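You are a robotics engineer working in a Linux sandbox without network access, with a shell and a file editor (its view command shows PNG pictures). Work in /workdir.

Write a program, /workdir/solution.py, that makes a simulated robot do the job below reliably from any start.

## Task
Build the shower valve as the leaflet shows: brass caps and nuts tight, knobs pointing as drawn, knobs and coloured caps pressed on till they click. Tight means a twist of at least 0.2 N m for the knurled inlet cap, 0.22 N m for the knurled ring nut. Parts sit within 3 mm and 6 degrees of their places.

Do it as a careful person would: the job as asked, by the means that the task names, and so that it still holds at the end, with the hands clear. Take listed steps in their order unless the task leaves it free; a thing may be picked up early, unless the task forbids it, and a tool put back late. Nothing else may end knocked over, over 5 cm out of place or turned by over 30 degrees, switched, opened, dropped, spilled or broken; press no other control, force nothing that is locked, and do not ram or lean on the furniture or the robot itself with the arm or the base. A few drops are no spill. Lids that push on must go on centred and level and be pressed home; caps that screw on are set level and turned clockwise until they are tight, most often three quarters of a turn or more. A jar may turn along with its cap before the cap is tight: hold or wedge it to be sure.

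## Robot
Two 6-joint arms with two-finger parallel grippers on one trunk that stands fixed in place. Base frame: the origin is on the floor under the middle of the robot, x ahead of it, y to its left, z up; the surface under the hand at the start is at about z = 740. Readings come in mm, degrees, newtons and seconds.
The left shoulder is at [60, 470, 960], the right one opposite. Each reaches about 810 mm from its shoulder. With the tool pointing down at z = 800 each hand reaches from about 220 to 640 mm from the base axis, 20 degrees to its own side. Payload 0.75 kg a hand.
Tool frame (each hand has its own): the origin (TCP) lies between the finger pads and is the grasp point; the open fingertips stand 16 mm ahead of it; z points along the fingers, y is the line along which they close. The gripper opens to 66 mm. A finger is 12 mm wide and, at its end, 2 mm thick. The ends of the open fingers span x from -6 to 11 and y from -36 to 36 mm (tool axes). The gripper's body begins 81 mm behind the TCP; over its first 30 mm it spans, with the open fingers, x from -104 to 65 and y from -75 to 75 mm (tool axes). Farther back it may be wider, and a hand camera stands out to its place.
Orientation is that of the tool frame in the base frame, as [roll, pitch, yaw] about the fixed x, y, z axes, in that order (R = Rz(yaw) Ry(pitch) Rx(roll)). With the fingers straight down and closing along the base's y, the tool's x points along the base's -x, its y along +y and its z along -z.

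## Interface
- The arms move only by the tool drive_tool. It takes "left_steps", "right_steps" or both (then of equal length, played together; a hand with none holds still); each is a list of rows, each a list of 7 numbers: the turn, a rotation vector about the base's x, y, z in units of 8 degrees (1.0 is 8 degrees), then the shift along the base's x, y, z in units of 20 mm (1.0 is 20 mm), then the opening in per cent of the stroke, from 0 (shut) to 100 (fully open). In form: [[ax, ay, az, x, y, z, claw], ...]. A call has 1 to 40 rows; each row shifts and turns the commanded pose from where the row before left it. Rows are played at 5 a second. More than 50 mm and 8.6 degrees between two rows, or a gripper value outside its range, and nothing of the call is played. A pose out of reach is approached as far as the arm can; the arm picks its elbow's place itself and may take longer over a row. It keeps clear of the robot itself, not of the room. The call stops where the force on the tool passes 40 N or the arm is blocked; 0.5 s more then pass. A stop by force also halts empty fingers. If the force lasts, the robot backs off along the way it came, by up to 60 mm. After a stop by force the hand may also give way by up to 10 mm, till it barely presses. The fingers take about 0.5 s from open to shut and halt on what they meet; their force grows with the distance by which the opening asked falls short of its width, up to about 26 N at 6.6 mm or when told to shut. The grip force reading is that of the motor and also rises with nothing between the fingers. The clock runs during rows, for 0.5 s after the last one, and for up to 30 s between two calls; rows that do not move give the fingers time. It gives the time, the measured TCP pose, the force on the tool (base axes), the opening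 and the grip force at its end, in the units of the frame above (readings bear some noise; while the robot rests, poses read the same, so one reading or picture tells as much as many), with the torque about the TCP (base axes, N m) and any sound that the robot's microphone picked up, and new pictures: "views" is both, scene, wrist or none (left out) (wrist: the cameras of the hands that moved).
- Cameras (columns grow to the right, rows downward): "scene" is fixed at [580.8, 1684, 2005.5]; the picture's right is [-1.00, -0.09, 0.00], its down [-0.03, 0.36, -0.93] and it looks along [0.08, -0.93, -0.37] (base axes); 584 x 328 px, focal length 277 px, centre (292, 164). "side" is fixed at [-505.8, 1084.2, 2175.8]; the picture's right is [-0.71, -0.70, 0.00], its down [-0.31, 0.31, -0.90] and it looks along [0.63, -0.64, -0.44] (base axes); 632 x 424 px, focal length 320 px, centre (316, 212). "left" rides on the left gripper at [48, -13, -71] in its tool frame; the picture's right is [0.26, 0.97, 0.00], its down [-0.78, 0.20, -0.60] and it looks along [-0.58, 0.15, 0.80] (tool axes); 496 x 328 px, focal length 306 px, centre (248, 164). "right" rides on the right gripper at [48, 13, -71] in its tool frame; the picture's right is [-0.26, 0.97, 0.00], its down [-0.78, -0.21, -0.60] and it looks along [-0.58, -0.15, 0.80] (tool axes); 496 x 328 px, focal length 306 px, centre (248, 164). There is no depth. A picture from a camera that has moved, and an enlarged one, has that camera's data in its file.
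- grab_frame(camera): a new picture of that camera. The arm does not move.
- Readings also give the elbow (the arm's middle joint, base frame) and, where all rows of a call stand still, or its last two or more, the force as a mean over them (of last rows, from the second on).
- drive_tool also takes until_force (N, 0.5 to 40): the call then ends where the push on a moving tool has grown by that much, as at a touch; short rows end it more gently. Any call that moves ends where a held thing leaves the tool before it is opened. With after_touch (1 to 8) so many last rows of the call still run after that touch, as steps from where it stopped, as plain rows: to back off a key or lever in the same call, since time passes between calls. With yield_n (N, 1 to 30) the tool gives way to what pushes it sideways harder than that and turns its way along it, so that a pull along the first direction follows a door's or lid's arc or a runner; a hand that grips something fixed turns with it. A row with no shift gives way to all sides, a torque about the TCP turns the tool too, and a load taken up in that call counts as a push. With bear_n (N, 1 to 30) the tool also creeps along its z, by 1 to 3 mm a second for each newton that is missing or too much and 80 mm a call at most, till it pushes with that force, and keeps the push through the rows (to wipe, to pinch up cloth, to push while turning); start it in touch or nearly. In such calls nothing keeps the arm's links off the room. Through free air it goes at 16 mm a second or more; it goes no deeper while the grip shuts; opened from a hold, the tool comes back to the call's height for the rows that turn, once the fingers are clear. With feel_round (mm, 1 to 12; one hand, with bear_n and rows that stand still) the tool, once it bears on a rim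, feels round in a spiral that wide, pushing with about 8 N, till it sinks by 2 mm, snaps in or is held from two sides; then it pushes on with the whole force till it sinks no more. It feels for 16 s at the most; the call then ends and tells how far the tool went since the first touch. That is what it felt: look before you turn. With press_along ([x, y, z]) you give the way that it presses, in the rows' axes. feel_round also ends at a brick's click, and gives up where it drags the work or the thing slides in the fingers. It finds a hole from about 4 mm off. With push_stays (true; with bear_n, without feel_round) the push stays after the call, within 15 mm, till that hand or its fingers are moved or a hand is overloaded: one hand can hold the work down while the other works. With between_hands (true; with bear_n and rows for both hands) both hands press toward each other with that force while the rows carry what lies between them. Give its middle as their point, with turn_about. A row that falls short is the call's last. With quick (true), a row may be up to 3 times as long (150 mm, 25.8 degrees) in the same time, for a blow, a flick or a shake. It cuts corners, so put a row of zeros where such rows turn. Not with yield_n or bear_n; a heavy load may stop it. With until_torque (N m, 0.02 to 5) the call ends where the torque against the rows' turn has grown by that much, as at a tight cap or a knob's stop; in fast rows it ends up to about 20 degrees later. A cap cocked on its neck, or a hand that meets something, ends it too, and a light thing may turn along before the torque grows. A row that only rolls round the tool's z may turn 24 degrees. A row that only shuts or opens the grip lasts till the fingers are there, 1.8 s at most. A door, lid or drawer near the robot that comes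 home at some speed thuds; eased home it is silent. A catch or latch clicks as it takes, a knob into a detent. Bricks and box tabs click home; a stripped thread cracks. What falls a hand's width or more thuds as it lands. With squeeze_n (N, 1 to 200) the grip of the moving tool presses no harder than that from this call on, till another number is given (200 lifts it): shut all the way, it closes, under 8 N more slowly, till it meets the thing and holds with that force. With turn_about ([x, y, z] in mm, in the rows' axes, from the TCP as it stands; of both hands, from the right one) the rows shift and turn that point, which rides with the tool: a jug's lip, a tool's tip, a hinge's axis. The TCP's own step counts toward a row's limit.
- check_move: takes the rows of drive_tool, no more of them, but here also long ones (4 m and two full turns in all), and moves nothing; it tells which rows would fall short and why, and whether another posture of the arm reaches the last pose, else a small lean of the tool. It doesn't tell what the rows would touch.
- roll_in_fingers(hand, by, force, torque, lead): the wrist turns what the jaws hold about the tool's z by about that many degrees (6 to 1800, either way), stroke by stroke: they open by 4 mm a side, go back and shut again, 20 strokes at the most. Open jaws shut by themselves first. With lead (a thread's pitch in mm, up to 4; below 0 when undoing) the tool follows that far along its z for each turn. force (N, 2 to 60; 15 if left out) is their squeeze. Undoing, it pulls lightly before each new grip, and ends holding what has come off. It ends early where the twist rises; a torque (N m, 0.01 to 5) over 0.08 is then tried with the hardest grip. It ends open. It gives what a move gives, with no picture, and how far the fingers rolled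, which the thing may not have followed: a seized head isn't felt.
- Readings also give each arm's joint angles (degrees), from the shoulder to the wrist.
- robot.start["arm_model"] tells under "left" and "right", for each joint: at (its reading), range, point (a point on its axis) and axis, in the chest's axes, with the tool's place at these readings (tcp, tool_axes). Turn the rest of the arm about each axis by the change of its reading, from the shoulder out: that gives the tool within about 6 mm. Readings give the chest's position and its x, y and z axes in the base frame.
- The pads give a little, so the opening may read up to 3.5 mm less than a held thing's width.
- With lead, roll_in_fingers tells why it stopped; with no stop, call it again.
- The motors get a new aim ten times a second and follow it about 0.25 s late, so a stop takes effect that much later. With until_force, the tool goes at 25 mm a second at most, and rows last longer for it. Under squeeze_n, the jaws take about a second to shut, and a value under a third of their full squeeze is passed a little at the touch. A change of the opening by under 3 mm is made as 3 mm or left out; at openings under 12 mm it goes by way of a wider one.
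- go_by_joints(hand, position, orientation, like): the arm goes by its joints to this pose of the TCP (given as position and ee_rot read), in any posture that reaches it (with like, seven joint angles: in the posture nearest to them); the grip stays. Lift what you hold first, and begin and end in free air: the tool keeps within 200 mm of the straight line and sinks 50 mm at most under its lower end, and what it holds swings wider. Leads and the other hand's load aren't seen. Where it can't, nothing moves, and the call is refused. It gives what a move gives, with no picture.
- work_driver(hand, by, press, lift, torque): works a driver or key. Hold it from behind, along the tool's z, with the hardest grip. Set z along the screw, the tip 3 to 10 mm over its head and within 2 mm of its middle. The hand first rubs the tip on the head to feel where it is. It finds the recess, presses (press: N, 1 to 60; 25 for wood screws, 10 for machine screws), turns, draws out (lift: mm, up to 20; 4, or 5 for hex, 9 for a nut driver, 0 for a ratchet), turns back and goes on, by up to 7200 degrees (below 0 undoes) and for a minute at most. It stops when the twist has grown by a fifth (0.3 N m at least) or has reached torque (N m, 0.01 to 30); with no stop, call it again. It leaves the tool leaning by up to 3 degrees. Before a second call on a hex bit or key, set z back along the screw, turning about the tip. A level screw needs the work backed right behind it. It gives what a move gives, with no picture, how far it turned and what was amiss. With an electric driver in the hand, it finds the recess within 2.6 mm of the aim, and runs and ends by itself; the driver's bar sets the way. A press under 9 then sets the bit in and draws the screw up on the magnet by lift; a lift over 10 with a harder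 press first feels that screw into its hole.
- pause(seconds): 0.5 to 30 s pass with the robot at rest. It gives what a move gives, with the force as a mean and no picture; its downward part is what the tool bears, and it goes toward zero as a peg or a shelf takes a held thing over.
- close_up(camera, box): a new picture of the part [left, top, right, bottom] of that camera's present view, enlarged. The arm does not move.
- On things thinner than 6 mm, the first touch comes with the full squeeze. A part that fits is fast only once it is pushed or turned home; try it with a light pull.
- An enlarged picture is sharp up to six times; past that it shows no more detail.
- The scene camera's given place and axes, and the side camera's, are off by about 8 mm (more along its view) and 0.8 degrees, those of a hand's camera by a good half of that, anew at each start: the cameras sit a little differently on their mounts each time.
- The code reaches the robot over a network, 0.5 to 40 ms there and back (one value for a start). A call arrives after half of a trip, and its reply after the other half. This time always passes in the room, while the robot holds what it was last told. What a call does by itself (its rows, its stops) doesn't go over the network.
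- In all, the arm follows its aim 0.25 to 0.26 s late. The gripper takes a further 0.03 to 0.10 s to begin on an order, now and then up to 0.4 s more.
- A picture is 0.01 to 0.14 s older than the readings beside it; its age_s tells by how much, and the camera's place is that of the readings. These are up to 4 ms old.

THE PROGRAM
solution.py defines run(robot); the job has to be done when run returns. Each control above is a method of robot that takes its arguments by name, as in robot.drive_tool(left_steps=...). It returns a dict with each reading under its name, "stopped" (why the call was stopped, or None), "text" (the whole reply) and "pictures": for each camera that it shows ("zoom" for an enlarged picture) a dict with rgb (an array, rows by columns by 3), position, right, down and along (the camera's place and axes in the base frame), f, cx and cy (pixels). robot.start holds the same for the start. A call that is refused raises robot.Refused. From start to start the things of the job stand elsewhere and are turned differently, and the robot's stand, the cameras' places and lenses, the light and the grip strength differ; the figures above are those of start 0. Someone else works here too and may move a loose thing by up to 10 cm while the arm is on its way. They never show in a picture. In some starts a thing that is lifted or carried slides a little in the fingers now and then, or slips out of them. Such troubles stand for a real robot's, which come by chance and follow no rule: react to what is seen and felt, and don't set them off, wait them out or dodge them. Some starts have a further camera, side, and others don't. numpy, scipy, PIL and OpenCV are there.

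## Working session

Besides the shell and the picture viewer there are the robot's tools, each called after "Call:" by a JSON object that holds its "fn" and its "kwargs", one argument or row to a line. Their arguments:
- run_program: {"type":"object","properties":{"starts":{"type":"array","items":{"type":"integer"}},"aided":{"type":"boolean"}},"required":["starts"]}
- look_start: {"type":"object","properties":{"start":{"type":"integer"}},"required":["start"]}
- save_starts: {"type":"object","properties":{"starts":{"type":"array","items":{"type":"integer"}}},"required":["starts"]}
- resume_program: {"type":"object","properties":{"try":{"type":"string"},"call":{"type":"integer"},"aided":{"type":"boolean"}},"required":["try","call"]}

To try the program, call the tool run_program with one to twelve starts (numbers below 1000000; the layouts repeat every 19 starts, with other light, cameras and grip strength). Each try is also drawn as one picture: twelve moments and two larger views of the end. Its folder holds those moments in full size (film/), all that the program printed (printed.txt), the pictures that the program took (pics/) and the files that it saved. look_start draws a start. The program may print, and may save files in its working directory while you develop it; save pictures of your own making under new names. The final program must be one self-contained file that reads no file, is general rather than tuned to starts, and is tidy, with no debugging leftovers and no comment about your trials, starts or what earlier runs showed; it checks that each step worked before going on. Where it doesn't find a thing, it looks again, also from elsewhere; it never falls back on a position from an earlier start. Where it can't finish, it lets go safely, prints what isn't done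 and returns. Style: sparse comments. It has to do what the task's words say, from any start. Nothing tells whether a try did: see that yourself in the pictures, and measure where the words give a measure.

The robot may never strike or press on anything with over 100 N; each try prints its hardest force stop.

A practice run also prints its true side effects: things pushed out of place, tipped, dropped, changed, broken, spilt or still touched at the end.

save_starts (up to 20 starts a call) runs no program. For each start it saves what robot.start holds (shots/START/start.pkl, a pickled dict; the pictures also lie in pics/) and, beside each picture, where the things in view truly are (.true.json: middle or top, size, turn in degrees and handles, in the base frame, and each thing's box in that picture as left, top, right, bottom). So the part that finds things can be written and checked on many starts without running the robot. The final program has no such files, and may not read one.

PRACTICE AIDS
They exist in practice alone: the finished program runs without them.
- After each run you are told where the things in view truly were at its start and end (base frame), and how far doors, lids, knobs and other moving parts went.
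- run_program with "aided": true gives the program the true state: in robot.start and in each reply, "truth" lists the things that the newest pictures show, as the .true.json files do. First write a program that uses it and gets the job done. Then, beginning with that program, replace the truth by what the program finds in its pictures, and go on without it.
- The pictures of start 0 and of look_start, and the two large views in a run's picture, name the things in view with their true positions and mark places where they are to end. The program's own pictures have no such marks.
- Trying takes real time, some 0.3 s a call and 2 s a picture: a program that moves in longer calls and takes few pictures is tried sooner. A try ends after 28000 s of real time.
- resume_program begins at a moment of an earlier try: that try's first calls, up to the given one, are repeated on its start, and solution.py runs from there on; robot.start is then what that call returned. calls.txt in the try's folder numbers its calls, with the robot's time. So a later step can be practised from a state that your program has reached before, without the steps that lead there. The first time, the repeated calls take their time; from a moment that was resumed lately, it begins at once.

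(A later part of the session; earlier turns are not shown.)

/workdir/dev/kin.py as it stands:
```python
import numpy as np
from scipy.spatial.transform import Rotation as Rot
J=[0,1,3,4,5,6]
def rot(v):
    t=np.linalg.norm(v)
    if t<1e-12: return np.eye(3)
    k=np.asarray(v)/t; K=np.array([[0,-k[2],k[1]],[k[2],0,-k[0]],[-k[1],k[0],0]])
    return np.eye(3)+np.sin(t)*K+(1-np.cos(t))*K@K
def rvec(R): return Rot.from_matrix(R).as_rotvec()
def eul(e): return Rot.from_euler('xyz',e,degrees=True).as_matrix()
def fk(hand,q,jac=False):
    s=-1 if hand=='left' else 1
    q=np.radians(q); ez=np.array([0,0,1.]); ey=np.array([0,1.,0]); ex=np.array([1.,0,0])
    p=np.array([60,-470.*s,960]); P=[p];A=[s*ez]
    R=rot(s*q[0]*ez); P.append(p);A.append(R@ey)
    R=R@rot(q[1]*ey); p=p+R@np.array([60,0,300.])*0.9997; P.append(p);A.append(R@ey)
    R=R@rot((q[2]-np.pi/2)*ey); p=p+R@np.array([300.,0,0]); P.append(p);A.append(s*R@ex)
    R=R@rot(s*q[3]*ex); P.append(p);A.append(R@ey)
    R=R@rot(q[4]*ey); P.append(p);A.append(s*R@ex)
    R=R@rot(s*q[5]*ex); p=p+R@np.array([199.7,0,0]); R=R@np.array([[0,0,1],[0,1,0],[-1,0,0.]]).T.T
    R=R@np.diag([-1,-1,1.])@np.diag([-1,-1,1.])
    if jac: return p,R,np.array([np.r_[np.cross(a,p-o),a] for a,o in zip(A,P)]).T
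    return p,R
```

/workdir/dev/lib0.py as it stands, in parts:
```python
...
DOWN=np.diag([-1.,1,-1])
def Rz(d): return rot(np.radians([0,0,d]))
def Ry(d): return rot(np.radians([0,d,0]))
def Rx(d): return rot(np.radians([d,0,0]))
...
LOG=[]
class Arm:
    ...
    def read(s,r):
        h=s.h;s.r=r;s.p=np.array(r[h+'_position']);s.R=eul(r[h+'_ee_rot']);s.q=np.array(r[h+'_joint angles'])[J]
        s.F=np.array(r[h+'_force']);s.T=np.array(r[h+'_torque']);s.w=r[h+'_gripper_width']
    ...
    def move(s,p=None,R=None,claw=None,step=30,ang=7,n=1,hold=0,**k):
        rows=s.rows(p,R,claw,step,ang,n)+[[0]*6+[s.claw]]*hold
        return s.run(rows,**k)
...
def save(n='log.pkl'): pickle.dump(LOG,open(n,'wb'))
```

Call:
{"fn": "run_program", "kwargs": {
  "starts": [0]
}}

```text
start 0: the program ran to its end; ended at 78 s after 99 calls; force stops 0; side effects: none; picture: runs/005_start0/film.png
truly, at the start (base frame, mm): shower valve body middle [539.0, 18.0, 770.0], turned -92.0 degrees; check valve insert middle [612.0, 268.0, 760.0], turned -109.0 degrees; chrome sleeve middle [545.0, -147.0, 768.0], turned -163.0 degrees; chrome sleeve middle [495.0, -403.0, 770.0], turned -62.0 degrees; thermostat cartridge middle [494.0, 434.0, 780.0], turned -14.0 degrees; flow cartridge middle [569.0, 376.0, 780.0], turned -69.0 degrees; stop ring middle [586.0, 438.0, 753.0], turned 95.0 degrees; cover plate middle [573.0, -285.0, 760.0], turned -90.0 degrees; knurled inlet cap middle [551.0, 187.0, 756.0], turned 146.0 degrees; knurled ring nut middle [463.0, 189.0, 753.0], turned -31.0 degrees; knurled ring nut middle [375.0, 443.0, 756.0], turned 85.0 degrees; lever knob middle [386.0, -305.0, 764.0], turned -125.0 degrees; valve parts board middle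 [480.0, 325.0, 744.0], turned -90.0 degrees; valve trim board middle [483.0, -285.0, 748.0], turned -90.0 degrees; green plug middle [674.0, 399.0, 754.0], turned -90.0 degrees; green plug middle [674.0, 357.0, 754.0], turned -90.0 degrees
truly, at the end (base frame, mm): shower valve body middle [539.0, 18.0, 770.0], turned -92.0 degrees; check valve insert middle [612.0, 268.0, 760.0], turned -109.0 degrees; chrome sleeve middle [545.0, -147.0, 768.0], turned -163.0 degrees; chrome sleeve middle [495.0, -403.0, 770.0], turned -62.0 degrees; thermostat cartridge middle [494.0, 434.0, 780.0], turned -14.0 degrees; flow cartridge middle [569.0, 376.0, 780.0], turned -69.0 degrees; stop ring middle [586.0, 438.0, 753.0], turned 95.0 degrees; cover plate middle [573.0, -285.0, 760.0], turned -90.0 degrees; knurled inlet cap middle [551.0, 187.0, 756.0], turned 146.0 degrees; knurled ring nut middle [463.0, 189.0, 753.0], turned -31.0 degrees; knurled ring nut middle [375.0, 443.0, 756.0], turned 85.0 degrees; temperature knob middle [500.0, -255.0, 764.0], turned -99.0 degrees; lever knob middle [386.0, -305.0, 764.0], turned -125.0 degrees; valve parts board middle [480.0, 325.0, 744.0], turned -90.0 degrees; green plug middle [674.0, 357.0, 754.0], turned -90.0 degrees; valve trim board middle [483.0, -285.0, 748.0], turned -90.0 degrees
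/workdir/runs/005_start0
arrive t=2.4 dp [-4.8  3.2  2.5] dq [ 0.25 -1.09  1.22 -0.5  -0.13  0.55] F [-2.7  3.   0.5] T [0.03 0.1  0.  ]
hold t=3.5 dp [-4.6  2.4  2. ] dq [ 0.35 -0.99  1.12 -0.5  -0.23  0.65] F [-2.6  1.8  0.8] T [ 0.04  0.08 -0.02]
hold t=4.7 dp [-4.4  2.1  2. ] dq [ 0.35 -0.99  1.12 -0.5  -0.23  0.65] F [-2.7  2.3 -0.1] T [0.04 0.09 0.03]
0 1 [0.15 0.15 0.15] [39.5 21.1 95.9 -0.5 62.8 39.1] [-2.4  1.5 -0.8]
0 -1 [0.45 0.45 0.45 0.45 0.55 0.45 0.35] [37.6 21.2 95.8 -0.5 62.9 38.8] [-1.5  0.6  1. ]
0 1 [ 0.05 -0.05 -0.05 -0.05 -0.05  0.05] [39.1 21.3 95.7 -0.5 62.8 38.8] [ 1.4 -0.3  0.1]
1 1 [-0.79 -0.89 -0.89] [39.2 21.8 95.8 -0.5 62.6 38.9] [-0.6  0.2  0.8]
1 -1 [-0.49 -0.19  0.11  0.41  0.71  1.01  1.31] [39.4 21.9 95.8 -0.7 62.8 39.1] [ 1.6 -0.9 -1.4]
1 1 [ 0.91  0.61  0.31  0.01 -0.29 -0.59] [39.4 21.8 95.8 -0.4 62.6 39. ] [-0.1  0.5  1.7]
2 1 [0.32 0.22 0.32] [39.4 21.8 96.5 -0.7 62.6 39.1] [ 1.3 -0.1  0.7]
2 -1 [0.62 0.82 1.02 0.82 1.12 0.72 0.92] [39.4 21.9 95.  -0.6 62.7 38.9] [-1.3  1.4 -0.2]
2 1 [0.62 0.32 0.32 0.52 0.52 0.32] [39.4 21.9 96.2 -0.6 62.8 38.9] [-0.1 -1.3  0.1]
3 1 [-0.6 -0.5 -0.5] [39.4 22.  96.3  1.3 62.6 39. ] [ 0.4 -0.4  0.9]
3 -1 [-0.6 -0.5 -0.7 -0.7 -0.7 -0.6 -0.6] [39.3 22.  96.4 -3.  62.6 38.9] [-0.4  0.4 -0.4]
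3 1 [-0.5 -0.8 -0.7 -0.5 -1.1 -1. ] [39.4 22.  96.4  0.2 62.6 39. ] [-0.9  0.   0.5]
4 1 [-0.63 -0.43 -0.33] [39.4 22.1 96.4  0.4 64.4 38.9] [-1.7  2.6  0.1]
4 -1 [ 0.07  0.07  0.07 -0.03  0.57  0.07  0.17] [39.4 22.1 96.3  0.6 60.7 38.9] [ 0.8 -0.6  1.3]
4 1 [-0.53 -0.43 -0.43 -0.93 -0.73 -0.23] [39.4 22.1 96.6  0.5 63.9 38.9] [-2.8  1.2 -0.6]
5 1 [0.05 0.25 0.05] [39.4 22.1 96.6  0.5 63.8 40.3] [-0.6  0.5  1. ]
5 -1 [0.65 0.65 1.25 1.05 0.85 0.25 0.85] [39.3 22.2 96.5  0.5 63.8 36.9] [-0.9  1.2 -0.7]
5 1 [ 0.15  0.55 -0.05  0.35 -0.05  0.05] [39.3 22.2 96.5  0.7 63.8 39.7] [-1.1  0.9 -0.8]
64.65376472473145
```

```bash
cd /workdir && cat >> dev/lib0.py <<'EOF'
def proj(c,P):
    d=np.asarray(P,float)-c['position'];z=d@np.array(c['along'])
    return np.stack([c['cx']+c['f']*(d@np.array(c['right']))/z,c['cy']+c['f']*(d@np.array(c['down']))/z],-1)
def snap(a,box=None):
    r=a.robot.close_up(camera=a.h,box=[float(x) for x in box]) if box is not None else a.robot.grab_frame(camera=a.h)
    c=r['pictures']['zoom' if box is not None else a.h]
    LOG.append(dict(h=a.h,q=a.q,p=a.p,R=a.R,pic=c,truth=r.get('truth'),zoom=box is not None,w=a.w))
    return c
def zoom_at(a,c,P,w):
    u=proj(c,P);h=w*328/496
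    x=np.clip(u[0]-w/2,0,496-w);y=np.clip(u[1]-h/2,0,328-h)
    return snap(a,[x,y,x+w,y+h])
EOF
cat > solution.py <<'EOF'
import sys,os; sys.path.insert(0,'/workdir/dev')
from lib0 import *
def run(robot):
    t0=time.time()
    a=Arm(robot,'left');b=Arm(robot,'right')
    b.move([300,-330,950],DOWN)
    rng=np.random.default_rng(0)
    for arm,s in ((a,1),(b,-1)):
        for (x,y,z,yaw,pit,rol) in [(400,330,950,0,0,0),(430,330,880,0,0,0),(480,330,880,30,0,0),(480,400,880,-30,0,0),(420,420,900,-60,0,0),(450,260,900,60,0,0),(480,200,900,90,0,0),(500,420,900,-90,0,0),
             (560,330,900,180-20,0,0),(460,330,900,0,20,0),(460,330,920,0,-15,0),(460,330,900,0,0,20),(460,330,900,0,0,-20),
             (440,200,900,-30,0,0),(420,100,900,-20,0,0),(400,50,900,0,0,0),(440,120,880,-60,0,0),(460,60,900,0,-15,-15),(340,150,950,-30,10,0)]:
            if yaw>150:continue
            arm.move([x,s*y,z],Rx(rol*s)@Ry(pit)@Rz(yaw*s)@DOWN,hold=2); snap(arm)
        arm.move([300,s*350,950],DOWN)
    print(time.time()-t0)
    save()
EOF
```

```text
(no output)
```

Call:
{"fn": "run_program", "kwargs": {
  "starts": [0],
  "aided": true
}}

```text
start 0: the program ran to its end; ended at 100 s after 75 calls; force stops 0; side effects: none; picture: runs/006_start0/film.png
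truly, at the start (base frame, mm): shower valve body middle [539.0, 18.0, 770.0], turned -92.0 degrees; check valve insert middle [612.0, 268.0, 760.0], turned -109.0 degrees; chrome sleeve middle [545.0, -147.0, 768.0], turned -163.0 degrees; chrome sleeve middle [495.0, -403.0, 770.0], turned -62.0 degrees; thermostat cartridge middle [494.0, 434.0, 780.0], turned -14.0 degrees; flow cartridge middle [569.0, 376.0, 780.0], turned -69.0 degrees; stop ring middle [586.0, 438.0, 753.0], turned 95.0 degrees; cover plate middle [573.0, -285.0, 760.0], turned -90.0 degrees; knurled inlet cap middle [551.0, 187.0, 756.0], turned 146.0 degrees; knurled ring nut middle [463.0, 189.0, 753.0], turned -31.0 degrees; knurled ring nut middle [375.0, 443.0, 756.0], turned 85.0 degrees; lever knob middle [386.0, -305.0, 764.0], turned -125.0 degrees; valve parts board middle [480.0, 325.0, 744.0], turned -90.0 degrees; valve trim board middle [483.0, -285.0, 748.0], turned -90.0 degrees; green plug middle [674.0, 399.0, 754.0], turned -90.0 degrees; green plug middle [674.0, 357.0, 754.0], turned -90.0 degrees
truly, at the end (base frame, mm): shower valve body middle [539.0, 18.0, 770.0], turned -92.0 degrees; check valve insert middle [612.0, 268.0, 760.0], turned -109.0 degrees; chrome sleeve middle [545.0, -147.0, 768.0], turned -163.0 degrees; check valve insert middle [347.0, 249.0, 760.0], turned 55.0 degrees; chrome sleeve middle [495.0, -403.0, 770.0], turned -62.0 degrees; thermostat cartridge middle [494.0, 434.0, 780.0], turned -14.0 degrees; flow cartridge middle [569.0, 376.0, 780.0], turned -69.0 degrees; cover plate middle [573.0, -285.0, 760.0], turned -90.0 degrees; knurled inlet cap middle [627.0, 192.0, 754.0], turned -141.0 degrees; knurled inlet cap middle [551.0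, 187.0, 756.0], turned 146.0 degrees; knurled ring nut middle [463.0, 189.0, 753.0], turned -31.0 degrees; knurled ring nut middle [375.0, 443.0, 756.0], turned 85.0 degrees; temperature knob middle [500.0, -255.0, 764.0], turned -99.0 degrees; lever knob middle [386.0, -305.0, 764.0], turned -125.0 degrees; index cap middle [383.0, -366.0, 755.0], turned -90.0 degrees; index cap middle [493.0, -308.0, 755.0], turned -152.0 degrees
85.54843497276306
```

```bash
cd /workdir && cat > dev/mont.py <<'EOF'
import sys,pickle,numpy as np,cv2
def montage(ims,cols,out='/tmp/m.png',scale=1,labels=None):
    ims=[cv2.resize(np.ascontiguousarray(i),None,fx=scale,fy=scale,interpolation=cv2.INTER_AREA if scale<1 else cv2.INTER_LINEAR) if scale!=1 else np.ascontiguousarray(i) for i in ims]
    h=max(i.shape[0] for i in ims);w=max(i.shape[1] for i in ims);rows=-(-len(ims)//cols)
    W=np.zeros((h*rows,w*cols,3),np.uint8)
    for k,i in enumerate(ims):
        if i.ndim==2:i=np.dstack([i]*3)
        W[k//cols*h:k//cols*h+i.shape[0],k%cols*w:k%cols*w+i.shape[1]]=i
        if labels: cv2.putText(W,str(labels[k]),(k%cols*w+3,k//cols*h+14),0,0.5,(0,255,255),1)
    cv2.imwrite(out,W[...,::-1])
if __name__=='__main__':
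    import glob
    run=sorted(glob.glob(f'/workdir/runs/{sys.argv[1]}*'))[-1]
    fs=sorted(glob.glob(run+'/pics/*.png'));fs=[f for f in fs if not f.split('/')[-1].startswith('000')]
    sel=eval(sys.argv[2]) if len(sys.argv)>2 else range(len(fs))
    print(len(fs)); sel=[i for i in sel if i<len(fs)]
    montage([cv2.imread(fs[i])[...,::-1] for i in sel],int(sys.argv[3]) if len(sys.argv)>3 else 4,scale=float(sys.argv[4]) if len(sys.argv)>4 else 1,labels=[f"{i}:{fs[i].split('/')[-1][:-4]}" for i in sel])
EOF
python3 dev/mont.py 006 "[1,2,6,9,14,16,19,21,24,27,32,34]" 4
```

```text
36
```

View /tmp/m.png

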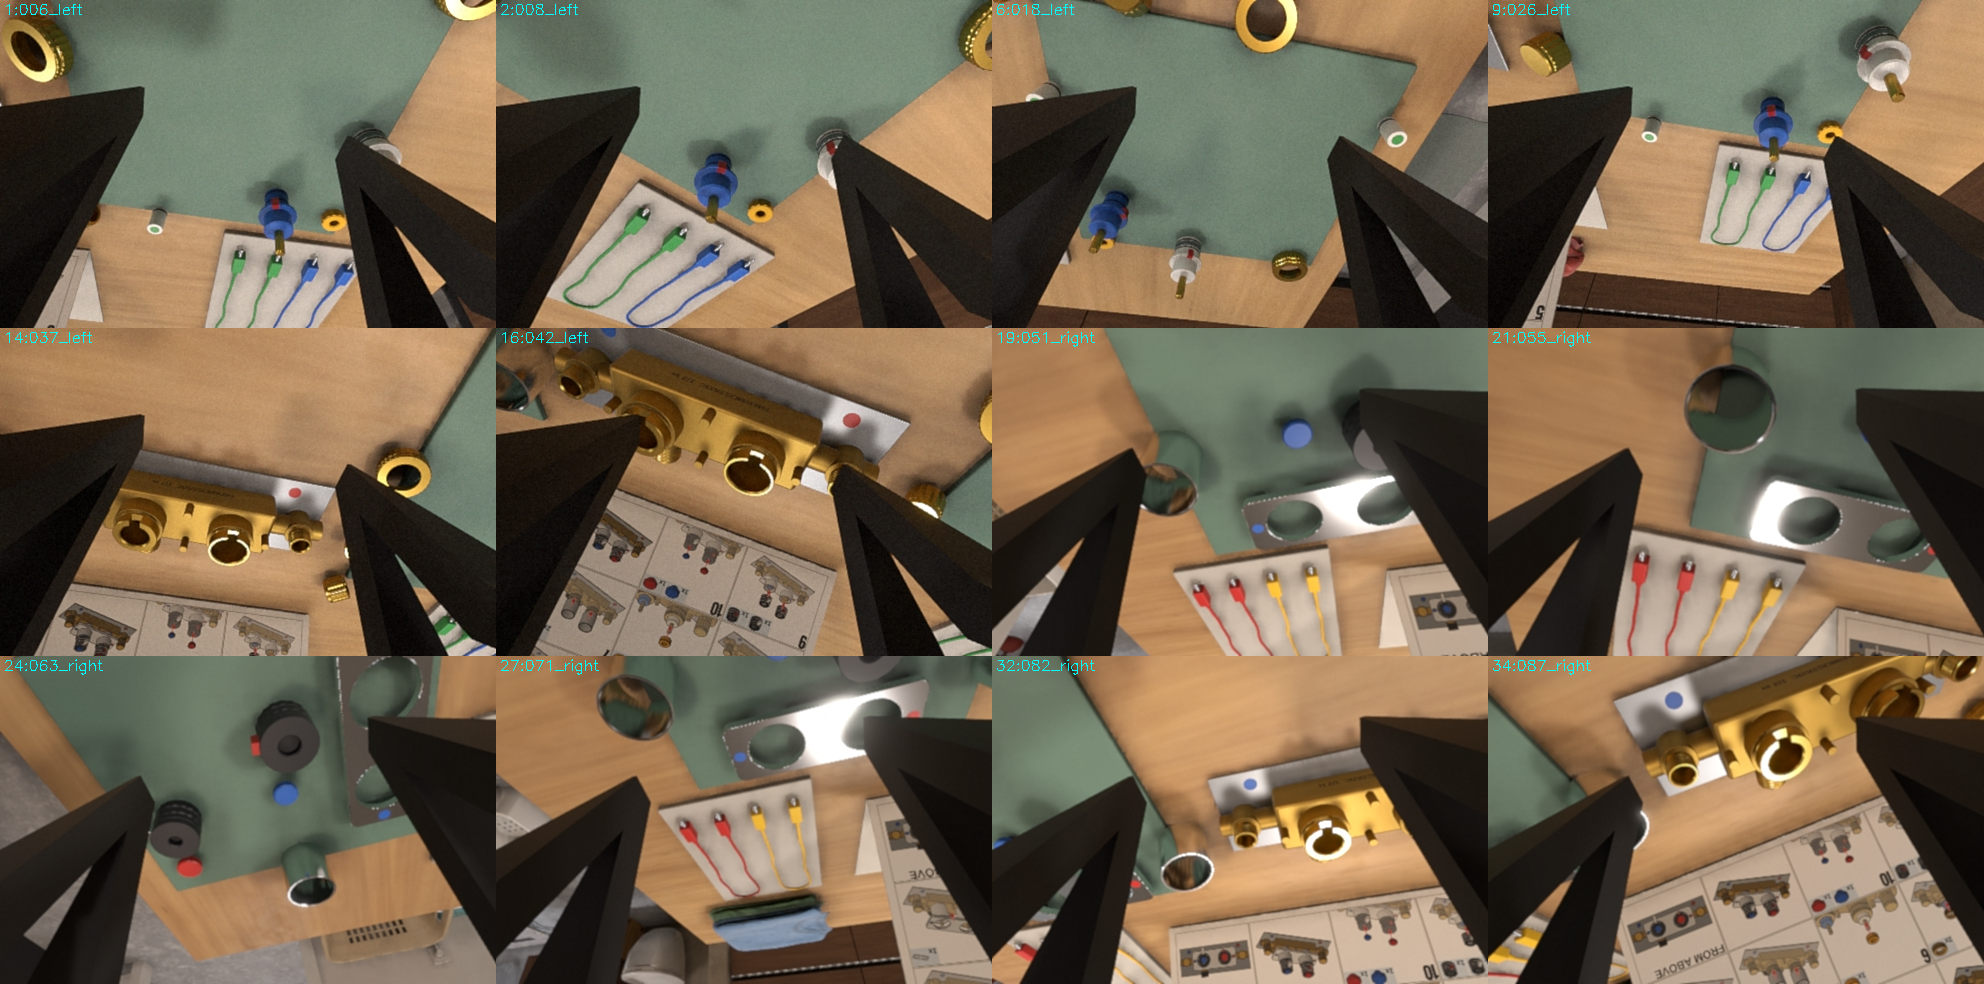

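```bash
cd /workdir/dev && cat > sfm0.py <<'EOF'
from lib0 import *
import cv2,sys,itertools
from scipy.optimize import least_squares
L=[l for l in pickle.load(open(sys.argv[1],'rb')) if 'pic' in l]
def camR(c): return np.array([c['right'],c['down'],c['along']]).T
for h in ('left','right'):
    V=[l for l in L if l['h']==h]
    for l in V[:3]:
        print(h,l['R'].T@(np.array(l['pic']['position'])-l['p']),(l['R'].T@camR(l['pic'])).T.round(4).tolist())
    med=np.median([l['pic']['rgb'].max(2) for l in V],0); mask=(cv2.dilate((med<50).astype(np.uint8),np.ones((15,15)))==0).astype(np.uint8)
    sift=cv2.SIFT_create(contrastThreshold=0.004,edgeThreshold=15)
    F=[]
    for l in V:
        g=cv2.cvtColor(l['pic']['rgb'],cv2.COLOR_RGB2GRAY);k,d=sift.detectAndCompute(g,mask)
        u=np.array([x.pt for x in k])+0.5;c=l['pic'];r=np.c_[(u-[c['cx'],c['cy']])/c['f'],np.ones(len(u))]@camR(c).T
        X=np.array(c['position'])+r*((745-c['position'][2])/r[:,2:]);F.append((u,d,X))
    M=[]
    for i,j in itertools.combinations(range(len(V)),2):
        m=cv2.BFMatcher().knnMatch(F[i][1],F[j][1],k=2)
        m=np.array([(a.queryIdx,a.trainIdx) for a,b in m if a.distance<0.75*b.distance])
        if len(m)<8: continue
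        m=m[np.linalg.norm(F[i][2][m[:,0]]-F[j][2][m[:,1]],axis=1)<70]
        if len(m)<8: continue
        H,ok=cv2.findHomography(F[i][0][m[:,0]],F[j][0][m[:,1]],cv2.RANSAC,2.5)
        if ok is None or ok.sum()<10: continue
        m=m[ok.ravel()>0];M.append((i,j,F[i][0][m[:,0]],F[j][0][m[:,1]]))
    print(h,[len(f[0]) for f in F]);print([(i,j,len(a)) for i,j,a,b in M])
    pickle.dump((V,M),open(f'/tmp/M_{h}.pkl','wb'))
EOF
python3 sfm0.py ../runs/006_start0/log.pkl
```

```text
left [ 48.08 -12.95 -71.92] [[0.2549, 0.967, -0.0002], [-0.7763, 0.2046, -0.5962], [-0.5766, 0.1521, 0.8028]]
left [ 47.88 -13.01 -71.85] [[0.2557, 0.9668, 0.0006], [-0.7761, 0.2056, -0.596], [-0.5763, 0.1519, 0.803]]
left [ 48.33 -12.89 -71.53] [[0.2547, 0.967, -0.0003], [-0.7757, 0.2041, -0.5971], [-0.5774, 0.1523, 0.8021]]
left [1576, 1500, 1413, 1411, 1387, 1324, 1428, 1390, 1341, 1728, 1584, 1391, 1418, 1486, 1497, 1368, 1668, 1545]
[(0, 1, 44), (0, 2, 19), (0, 8, 13), (0, 9, 51), (0, 10, 27), (0, 11, 33), (1, 2, 14), (1, 8, 14), (1, 9, 50), (1, 10, 34), (1, 11, 24), (2, 5, 14), (2, 8, 13), (2, 9, 27), (2, 10, 51), (2, 11, 11), (3, 4, 17), (3, 11, 10), (4, 11, 10), (5, 6, 10), (8, 9, 19), (8, 10, 19), (8, 11, 11), (9, 10, 43), (9, 11, 29), (10, 11, 13), (12, 13, 62), (12, 14, 34), (12, 15, 10), (12, 16, 50), (13, 14, 51), (13, 16, 64), (13, 17, 31), (14, 16, 52), (15, 17, 16), (16, 17, 17)]
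right [ 47.98  13.44 -70.76] [[-0.257, 0.9664, 0.0004], [-0.7756, -0.206, -0.5965], [-0.5764, -0.1535, 0.8025]]
right [ 48.02  13.34 -70.69] [[-0.2571, 0.9663, 0.0009], [-0.7753, -0.2057, -0.5971], [-0.577, -0.1542, 0.8021]]
right [ 48.11  13.29 -70.47] [[-0.2577, 0.9663, -0.0001], [-0.7757, -0.207, -0.5962], [-0.5762, -0.1535, 0.8027]]
right [1239, 863, 1060, 805, 857, 1316, 1126, 808, 616, 1324, 1436, 830, 1139, 1008, 1108, 765, 1374, 1005]
[(0, 1, 67), (0, 2, 34), (0, 8, 19), (0, 9, 89), (0, 10, 52), (0, 11, 35), (0, 12, 18), (1, 2, 31), (1, 8, 25), (1, 9, 50), (1, 10, 46), (1, 11, 42), (1, 12, 17), (2, 5, 27), (2, 8, 29), (2, 9, 30), (2, 10, 75), (3, 4, 23), (3, 11, 11), (4, 7, 12), (5, 6, 10), (5, 10, 20), (8, 9, 23), (8, 10, 20), (8, 11, 18), (9, 10, 59), (9, 11, 49), (9, 12, 20), (10, 11, 11), (11, 12, 15), (12, 13, 110), (12, 14, 93), (12, 15, 12), (12, 16, 82), (12, 17, 11), (13, 14, 85), (13, 15, 18), (13, 16, 86), (13, 17, 25), (14, 15, 15), (14, 16, 121), (15, 16, 13), (15, 17, 30), (16, 17, 13)]
```

```bash
cd /workdir/dev && cat > sfm1.py <<'EOF'
from lib0 import *
import cv2,sys,itertools
from scipy.optimize import least_squares
def camR(c): return np.array([c['right'],c['down'],c['along']]).T
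def frames(h,q):
    p,R,Jm=fk(h,q,True);return Jm
for h in ('left','right'):
    V,M=pickle.load(open(f'/tmp/M_{h}.pkl','rb'))
    LM=[]
    for i,l in enumerate(V):
        for t in l['truth']:
            if 'box' in t and t['name'] in('check valve insert','stop ring','index cap','knurled inlet cap','knurled ring nut'):
                b=t['box']
                if b[0]>0 and b[1]>0 and b[2]<495 and b[3]<327: LM.append((i,np.array(t['centre']),np.array([(b[0]+b[2])/2,(b[1]+b[3])/2])))
    print(h,'landmarks',len(LM))
    N=len(V);JM=[frames(h,l['q']) for l in V]
    def cams(x,mode):
        out=[]
        for i,l in enumerate(V):
            Jm=JM[i];c=l['pic']
            tau=-Jm[2]/400.   
            dq=np.radians(x[:6]+x[14:20]*tau)
            tw=Jm@dq
            if mode>=1: tw=tw+np.r_[x[20+6*i:23+6*i],np.radians(x[23+6*i:26+6*i])]
            D=rot(tw[3:]);Rt=D@l['R']
            p=l['p']+tw[:3]+D@(np.array(c['position'])-l['p'])+Rt@x[6:9]
            out.append((p,rot(Rt@np.radians(x[9:12]))@D@camR(c),tw))
        return out
    def rays(x,u):
        n=(u-[248,164])/(306.4*(1+x[12]/100));n=n*(1+x[13]/100*(n**2).sum(1,keepdims=True))
        n=np.c_[n,np.ones(len(n))];return n/np.linalg.norm(n,axis=1,keepdims=True)
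    def res(x,mode,parts=False):
        C=cams(x,mode);r=[]
        for i,j,a,b in M:
            ra=rays(x,a)@C[i][1].T;rb=rays(x,b)@C[j][1].T;t=C[j][0]-C[i][0];t/=np.linalg.norm(t)
            n=np.cross(ra,rb)@t;den=np.sqrt((np.cross(t,ra)**2).sum(1)+(np.cross(t,rb)**2).sum(1))
            r.append(306*n/den/0.4)
        r=np.concatenate(r);r2=[]
        for i,P,u in LM:
            d=C[i][1].T@(P-C[i][0]);n=rays(x,u[None])[0];r2.append(306*(d[:2]/d[2]-n[:2]/n[2])/1.5)
        r2=np.concatenate(r2)
        pr=np.r_[x[:6]/4,x[6:9]/5,x[9:12]/0.6,x[12]/1,x[13]/2,x[14:20]/2,x[20:]/np.tile([2,2,2,1,1,1],N) if mode else []]
        if parts:return r*0.4,r2*1.5
        rob=lambda r:np.sign(r)*np.sqrt(4*np.log1p(r*r/4))
        return np.r_[rob(r),rob(r2),pr]
    x=np.zeros(20)
    for mode in (0,1):
        if mode:x=np.r_[x,np.zeros(6*N)]
        x=least_squares(res,x,args=(mode,),max_nfev=40).x
        a,b=res(x,mode,True);print('mode',mode,'epi med',np.median(abs(a)),'lm med',np.median(abs(b)))
        print(' dq',x[:6],'mount',x[6:12],'f,k',x[12:14],'sag',x[14:20])
    for i,c in enumerate(cams(x,1)):
        print(V[i]['q'],'tot',c[2][:3],np.degrees(c[2][3:]),'free',x[20+6*i:26+6*i])
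EOF
python3 sfm1.py
```

```text
left landmarks 0Traceback (most recent call last):
  File "/workdir/dev/sfm1.py", line 49, in <module>
    x=least_squares(res,x,args=(mode,),max_nfev=40).x
      ~~~~~~~~~~~~~^^^^^^^^^^^^^^^^^^^^^^^^^^^^^^^^
    return func(*args, **kwargs)
    vector_fun = VectorFunction(
        fun_wrapped,
    ...<6 lines>...
        workers=workers
    )
    self._update_fun()
    ~~~~~~~~~~~~~~~~^^
    self.f = self.fun_wrapped(xp_copy(self.x))
             ~~~~~~~~~~~~~~~~^^^^^^^^^^^^^^^^^
    return np.atleast_1d(self.fun(x))
                         ~~~~~~~~^^^
    return self.f(x, *self.args, **self.kwargs)
           ~~~~~~^^^^^^^^^^^^^^^^^^^^^^^^^^^^^^
  File "/workdir/dev/sfm1.py", line 41, in res
    r2=np.concatenate(r2)
ValueError: need at least one array to concatenate
```

```bash
cd /workdir/dev && python3 -c "
import pickle
L=[l for l in pickle.load(open('../runs/006_start0/log.pkl','rb')) if 'pic' in l]
print(L[1]['truth'][:4]); print(L[1]['pic'].keys())
"; ls ../runs/006_start0/pics | head -20
```

```text
[{'name': 'shower valve body', 'centre': [539.0, 18.0, 770.0], 'size': [250.0, 99.0, 60.0], 'yaw': -92.0, 'tilt': 0, 'foot_top_z': [740.0, 800.0]}, {'name': 'check valve insert', 'centre': [612.0, 268.0, 760.0], 'size': [14.0, 14.0, 24.0], 'yaw': -109.0, 'tilt': 0, 'foot_top_z': [748.0, 772.0]}, {'name': 'chrome sleeve', 'centre': [545.0, -147.0, 768.0], 'size': [45.0, 45.0, 45.0], 'yaw': -163.0, 'tilt': 15, 'foot_top_z': [739.0, 797.0]}, {'name': 'chrome sleeve', 'centre': [495.0, -403.0, 770.0], 'size': [45.0, 45.0, 45.0], 'yaw': -62.0, 'tilt': 0, 'foot_top_z': [748.0, 793.0]}]
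dict_keys(['position', 'right', 'down', 'along', 'f', 'cx', 'cy', 'age_s', 'rgb'])
000_left.json
000_left.png
000_right.json
000_right.png
000_scene.json
000_scene.png
000_side.json
000_side.png
003_left.json
003_left.png
006_left.json
006_left.png
008_left.json
008_left.png
010_left.json
010_left.png
013_left.json
013_left.png
015_left.json
015_left.png
```

```bash
cd /workdir/dev && python3 - <<'EOF'
s=open('sfm1.py').read()
a=s.index("    for i,l in enumerate(V):\n        for t in l['truth']");b=s.index("    print(h,'landmarks'")
s=s[:a]+'''    for i,l in enumerate(V):
        hsv=cv2.cvtColor(l['pic']['rgb'],cv2.COLOR_RGB2HSV);H,S,Vv=cv2.split(hsv)
        for P,m,rad in [((612,268,772),(H>45)&(H<80)&(S>85),4.5),((347,249,772),(H>45)&(H<80)&(S>85),4.5),((493,-308,758),(H>100)&(H<125)&(S>85),11),((383,-366,758),((H<5)|(H>170))&(S>140),13),
                        ((586,438,754),(H>12)&(H<24)&(S>170)&(Vv>90),11.5),((375,443,757),(H>14)&(H<32)&(S>150),21)]:
            u=proj(l['pic'],P);z=(np.array(P)-l['pic']['position'])@l['pic']['along'];r=306*rad/z
            n,lab,stt,cen=cv2.connectedComponentsWithStats(m.astype(np.uint8))
            for k in range(1,n):
                c=stt[k,:2]+stt[k,2:4]/2
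                if np.linalg.norm(c-u)<25 and 1.6*r<stt[k,2:4].max()<2.9*r and stt[k,2:4].min()>1.3*r and stt[k,:2].min()>0 and stt[k,0]+stt[k,2]<496: LM.append((i,np.array(P),c)); print(i,P,c-u)
'''+s[b:]
open('sfm1.py','w').write(s)
EOF
python3 sfm1.py | grep -v "^[0-9]"
```

```text
left landmarks 10
mode 0 epi med 0.2241505708859043 lm med 1.3207662151871564
 dq [-0.12  0.23 -0.04  0.11 -1.41 -4.31] mount [ 5.31 -0.67 -2.76 -0.12 -0.02  0.1 ] f,k [ 1.5  -0.03] sag [-0.    0.24 -0.17  0.82  0.09  0.  ]
mode 1 epi med 0.2412190428927976 lm med 0.33066658807702576
 dq [-0.15  1.18  3.32  0.56 -2.16 -2.51] mount [ 3.88 -3.14 -4.29 -0.54 -0.44  0.08] f,k [ 2.23 -3.6 ] sag [ 0.   -0.15 -5.22 -0.43  3.22  0.  ]
[ 22.1   4.  105.3  -0.2  69.9  22.1] tot [ 9.93 -7.14 -2.84] [-0.84 -0.1  -1.53] free [ 1.44 -2.74  1.67  0.18  1.1   0.65]
[ 21.4  14.  106.   -0.2  59.3  21.3] tot [ 7.88 -3.36 -3.81] [-1.45 -0.7  -1.64] free [ 1.83 -0.26  2.71 -0.59  0.25  0.46]
[19.  22.5 93.8 -0.6 63.8 48.7] tot [ 4.97 -2.16 -5.68] [-1.46 -1.3  -1.82] free [-1.65  0.8   1.24 -0.55 -0.23  0.32]
[  9.5  21.8  97.8   0.5  61.9 -20.7] tot [ 4.03 -1.89 -8.75] [-1.23 -1.56 -2.06] free [-1.94 -0.28 -1.11 -0.49 -0.45  0.01]
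[  7.5   9.4 111.2   1.   61.  -52.8] tot [ 6.45 -1.41 -6.47] [-1.37 -0.79 -1.84] free [ 0.23  0.13  0.4  -0.69  0.31  0.2 ]
[28.6 21.6 91.1 -1.1 67.8 88.9] tot [ 5.84 -5.54 -6.85] [-0.6  -1.34 -2.73] free [-0.85 -1.09 -0.24  0.55 -0.38 -0.54]
[ 32.9  32.6  73.2  -0.8  75.5 122.8] tot [ 6.52 -5.55 -3.87] [-0.54 -0.1  -2.94] free [-0.28 -0.41  2.99  0.81  0.89 -0.7 ]
[  6.1  23.9  90.4   1.1  68.3 -84.3] tot [ 7.63 -1.02 -7.35] [-0.52 -1.65 -2.01] free [ 0.49  0.38  0.16  0.23 -0.32  0.09]
[16.4 30.4 78.8  5.2 89.8 15.8] tot [ -3.43  -4.74 -23.89] [-0.02 -5.37 -2.1 ] free [ -8.52  -2.29 -11.72   1.61  -4.38  -0.3 ]
[ 21.6  10.3 107.7  -7.2  49.6  25.7] tot [ 8.65 -4.5  -3.66] [ 0.25 -0.01 -1.68] free [ 0.34 -0.3  -1.12  0.75  1.14  0.56]
[ 27.4  23.1  91.2 -18.3  75.3  33.2] tot [ 9.   -2.51 -9.7 ] [-1.11  0.85 -1.62] free [4.04 1.42 0.31 0.09 0.69 1.09]
[ 10.2  17.9 102.   22.6  60.   -0.7] tot [ 9.73  4.16 -0.6 ] [-1.65 -0.78 -2.06] free [ 1.91  4.74  5.67 -1.27  1.2  -0.88]
[35.  25.  85.8  0.  68.8  5. ] tot [ 3.46 -4.54 -6.93] [-1.41 -0.96 -2.61] free [-3.03  0.76 -0.63 -0.14 -0.02 -0.45]
[45.5 35.1 68.8 -0.1 75.8 25.6] tot [ 5.76 -6.33 -5.67] [-1.36 -0.65 -2.59] free [-0.    0.34  0.6   0.2   0.13 -0.36]
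[51.  41.3 57.9 -0.4 80.9 50.9] tot [ 6.22 -9.12 -6.61] [-1.47 -0.78 -2.3 ] free [ 1.09 -1.93 -0.2   0.21 -0.14 -0.01]
[ 42.6  38.8  69.6   0.4  73.5 -17.6] tot [ 6.04 -6.85 -7.18] [-1.02 -1.24 -1.74] free [ 0.8  -1.3   0.38  0.48 -0.51  0.44]
[45.8 35.2 75.2 -1.4 50.8 48.5] tot [ 6.95 -5.87 -0.58] [-0.36 -0.62 -2.51] free [-0.    1.45 -0.01  0.75  0.85 -0.43]
[45.2 21.3 84.8  7.1 82.1 14.3] tot [ 6.51 -5.8  -8.31] [-2.87 -0.91 -2.53] free [ 1.16  0.67 -0.14 -1.05 -0.28 -0.66]
right landmarks 12
mode 0 epi med 0.18218659531375572 lm med 0.522740726425762
 dq [ 1.35 -0.58  0.14 -3.26 -0.81  2.47] mount [-4.34 -3.69  6.2  -0.37 -0.32  0.06] f,k [ 0.5 -0.2] sag [0.   0.19 0.23 0.41 0.06 0.  ]
mode 1 epi med 0.16897641249104914 lm med 0.37291492784012814
 dq [ 1.54 -1.08  0.79 -3.42 -0.94  2.41] mount [ 0.72 -2.89  2.95 -0.16 -0.62  0.1 ] f,k [ 3.48 -1.59] sag [-0.    0.47 -0.43  0.57  0.37  0.  ]
[ 21.9   3.6 105.5   1.   70.5  21.6] tot [ 0.09 -1.64  2.32] [-2.31 -2.23  0.34] free [-1.06 -0.48  0.72  0.28 -0.03  0.1 ]
[ 20.4  14.  105.5   1.1  60.4  19.9] tot [1.35 0.3  1.49] [-2.33 -2.17  0.83] free [ 0.67 -0.09 -0.28  0.12 -0.18  0.03]
[18.6 21.6 94.1  0.2 63.5 48.3] tot [1.57 0.66 1.57] [-2.27 -2.21  0.83] free [ 0.88 -0.76 -0.44  0.3  -0.29  0.22]
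[  8.6  21.7  96.7   1.7  63.5 -22.2] tot [0.62 1.63 2.43] [-2.36 -1.29  0.69] free [-0.09  0.86  0.79  0.57  0.12 -0.05]
[  7.2   9.8 109.5   1.5  63.2 -53.4] tot [ 0.21 -0.64  0.94] [-2.47 -1.42  0.52] free [-0.52  0.22 -0.56  0.48 -0.01 -0.27]
[28.4 20.6 91.6 -0.6 67.3 88.5] tot [0.75 2.02 4.6 ] [-2.38 -2.28  0.7 ] free [ 0.09  0.67  2.49 -0.11  0.12  0.27]
[ 33.   31.9  73.2  -1.4  75.4 123.3] tot [0.05 3.59 1.87] [-2.89 -2.58  0.26] free [-0.31  1.14 -0.3  -0.67  0.08  0.21]
[  6.2  24.1  88.6   0.9  70.8 -83.8] tot [0.91 0.22 2.14] [-2.81 -0.92 -0.  ] free [-0.06 -0.47  0.48  0.38  0.41 -0.45]
[15.9 30.  78.5  6.4 90.4 15.2] tot [ 2.01 -1.11 -1.34] [-3.31 -2.35  0.15] free [ 1.75 -0.54 -1.15  0.4  -0.5  -0.11]
[ 20.9   9.8 107.   -5.4  50.3  23.7] tot [0.93 4.14 4.  ] [-1.91 -1.7   0.68] free [ 0.25  1.24  0.68 -0.05  0.3  -0.13]
[ 26.9  22.6  90.6 -17.3  76.1  32.4] tot [1.99 1.57 6.67] [-1.56 -2.98  1.1 ] free [-1.24 -0.8   2.09  0.63  0.02  0.25]
[  9.6  17.5 101.6  23.7  61.1  -1.5] tot [-4.02  1.51 -6.69] [-3.26 -1.98  0.28] free [-0.96  1.28 -4.78 -0.15 -1.34 -0.38]
[34.5 25.  85.   1.3 69.9  4.5] tot [ 0.08  2.51 -0.11] [-2.41 -2.85 -0.08] free [-0.09  0.93 -1.85 -0.28 -0.25 -0.37]
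[45.3 34.7 68.5  0.9 76.6 25. ] tot [-0.5   1.01  0.88] [-1.94 -3.   -0.09] free [ 0.04 -1.5  -0.84 -0.24  0.01  0.01]
[50.6 40.1 58.9  0.3 80.5 50.9] tot [-1.34  4.42  1.96] [-1.73 -3.05 -0.45] free [-0.33  1.45  0.18 -0.31  0.12 -0.11]
[ 42.2  38.6  68.8   1.5  75.2 -18. ] tot [-0.47  2.48  1.52] [-2.82 -3.02  0.09] free [-0.04 -0.05  0.02 -0.9  -0.09 -0.04]
[45.4 34.5 75.   0.2 50.8 47.3] tot [-1.46  3.93  3.5 ] [-1.34 -1.62  0.51] free [ 1.91 -1.25  0.89 -0.27  0.71  0.09]
[44.5 21.  84.3  8.  83.  13.8] tot [-0.3  -1.05  1.63] [-2.58 -3.06  0.06] free [-0.57 -0.61  1.71 -0.42  0.04  0.09]
```

```bash
cd /workdir && cat >> dev/lib0.py <<'EOF'
CAM={'left':(np.array([48,-13,-71.5]),np.array([[0.255,0.967,0],[-0.776,0.205,-0.596],[-0.5766,0.152,0.8028]]).T),'right':(np.array([48,13,-71.]),np.array([[-0.257,0.9664,0],[-0.7756,-0.206,-0.5965],[-0.5764,-0.1535,0.8025]]).T)}
def viewpose(h,P,yaw,pitch,dist,uv=(248,130)):
    R=Rz(yaw)@Ry(pitch)@DOWN;d=CAM[h][1]@np.array([(uv[0]-248)/306.4,(uv[1]-164)/306.4,1]);d/=np.linalg.norm(d)
    return np.array(P)-R@(d*dist+CAM[h][0]),R
EOF
cat > solution.py <<'EOF'
import sys,os; sys.path.insert(0,'/workdir/dev')
from lib0 import *
def run(robot):
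    a=Arm(robot,'left');b=Arm(robot,'right')
    b.move([300,-330,950],DOWN)
    def look(arm,P,yaw,pitch,dist,size):
        p,R=viewpose(arm.h,P,yaw,pitch,dist);arm.move(p,R,hold=2);c=snap(arm)
        zoom_at(arm,c,P,min(490,max(83,size*306/dist*1.5)))
    for P,size in [((494,434,780),90),((569,376,780),90),((586,438,753),45),((612,268,760),50),((627,192,754),55),((463,189,753),65)]:
        look(a,P,0,-25,230,size)
        look(a,P,0,12,210,size)
    for P in [(539,60,790),(539,118,780),(539,-25,790)]:
        look(a,P,-40,-25,230,100)
        look(a,P,-40,0,230,100)
    a.move([350,300,950],DOWN)
    for P,size in [((500,-255,764),75),((386,-305,764),90),((493,-308,755),45),((495,-403,770),80),((573,-285,760),160)]:
        look(b,P,0,-25,230,size)
        look(b,P,0,12,210,size)
    b.move([380,-120,900],DOWN)
    p,R=viewpose('left',(380,-120,980),-90,-45,330,(248,164));a.move(p,R);snap(a)
    b.move([380,-120,900],Rz(90)@DOWN);snap(a)
    save()
EOF
```

```text
(no output)
```

Call:
{"fn": "run_program", "kwargs": {
  "starts": [0]
}}

```text
start 0: the program ran to its end; ended at 76 s after 91 calls; force stops 0; side effects: none; picture: runs/007_start0/film.png
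truly, at the start (base frame, mm): shower valve body middle [539.0, 18.0, 770.0], turned -92.0 degrees; check valve insert middle [612.0, 268.0, 760.0], turned -109.0 degrees; chrome sleeve middle [545.0, -147.0, 768.0], turned -163.0 degrees; chrome sleeve middle [495.0, -403.0, 770.0], turned -62.0 degrees; thermostat cartridge middle [494.0, 434.0, 780.0], turned -14.0 degrees; flow cartridge middle [569.0, 376.0, 780.0], turned -69.0 degrees; stop ring middle [586.0, 438.0, 753.0], turned 95.0 degrees; cover plate middle [573.0, -285.0, 760.0], turned -90.0 degrees; knurled inlet cap middle [551.0, 187.0, 756.0], turned 146.0 degrees; knurled ring nut middle [463.0, 189.0, 753.0], turned -31.0 degrees; knurled ring nut middle [375.0, 443.0, 756.0], turned 85.0 degrees; lever knob middle [386.0, -305.0, 764.0], turned -125.0 degrees; valve parts board middle [480.0, 325.0, 744.0], turned -90.0 degrees; valve trim board middle [483.0, -285.0, 748.0], turned -90.0 degrees; green plug middle [674.0, 399.0, 754.0], turned -90.0 degrees; green plug middle [674.0, 357.0, 754.0], turned -90.0 degrees
truly, at the end (base frame, mm): shower valve body middle [539.0, 18.0, 770.0], turned -92.0 degrees; chrome sleeve middle [545.0, -147.0, 768.0], turned -163.0 degrees; check valve insert middle [347.0, 249.0, 760.0], turned 55.0 degrees; chrome sleeve middle [495.0, -403.0, 770.0], turned -62.0 degrees; thermostat cartridge middle [494.0, 434.0, 780.0], turned -14.0 degrees; flow cartridge middle [569.0, 376.0, 780.0], turned -69.0 degrees; cover plate middle [573.0, -285.0, 760.0], turned -90.0 degrees; knurled inlet cap middle [627.0, 192.0, 754.0], turned -141.0 degrees; knurled inlet cap middle [551.0, 187.0, 756.0], turned 146.0 degrees; knurled ring nut middle [463.0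, 189.0, 753.0], turned -31.0 degrees; knurled ring nut middle [375.0, 443.0, 756.0], turned 85.0 degrees; temperature knob middle [500.0, -255.0, 764.0], turned -99.0 degrees; lever knob middle [386.0, -305.0, 764.0], turned -125.0 degrees; index cap middle [383.0, -366.0, 755.0], turned -90.0 degrees; index cap middle [493.0, -308.0, 755.0], turned -152.0 degrees; valve trim board middle [483.0, -285.0, 748.0], turned -90.0 degrees
```

```bash
cd /workdir && python3 dev/mont.py 007 "range(1,24,2)" 4; cp /tmp/m.png /tmp/m1.png;  python3 dev/mont.py 007 "list(range(25,56,2))" 4
```

```text
58
58
```

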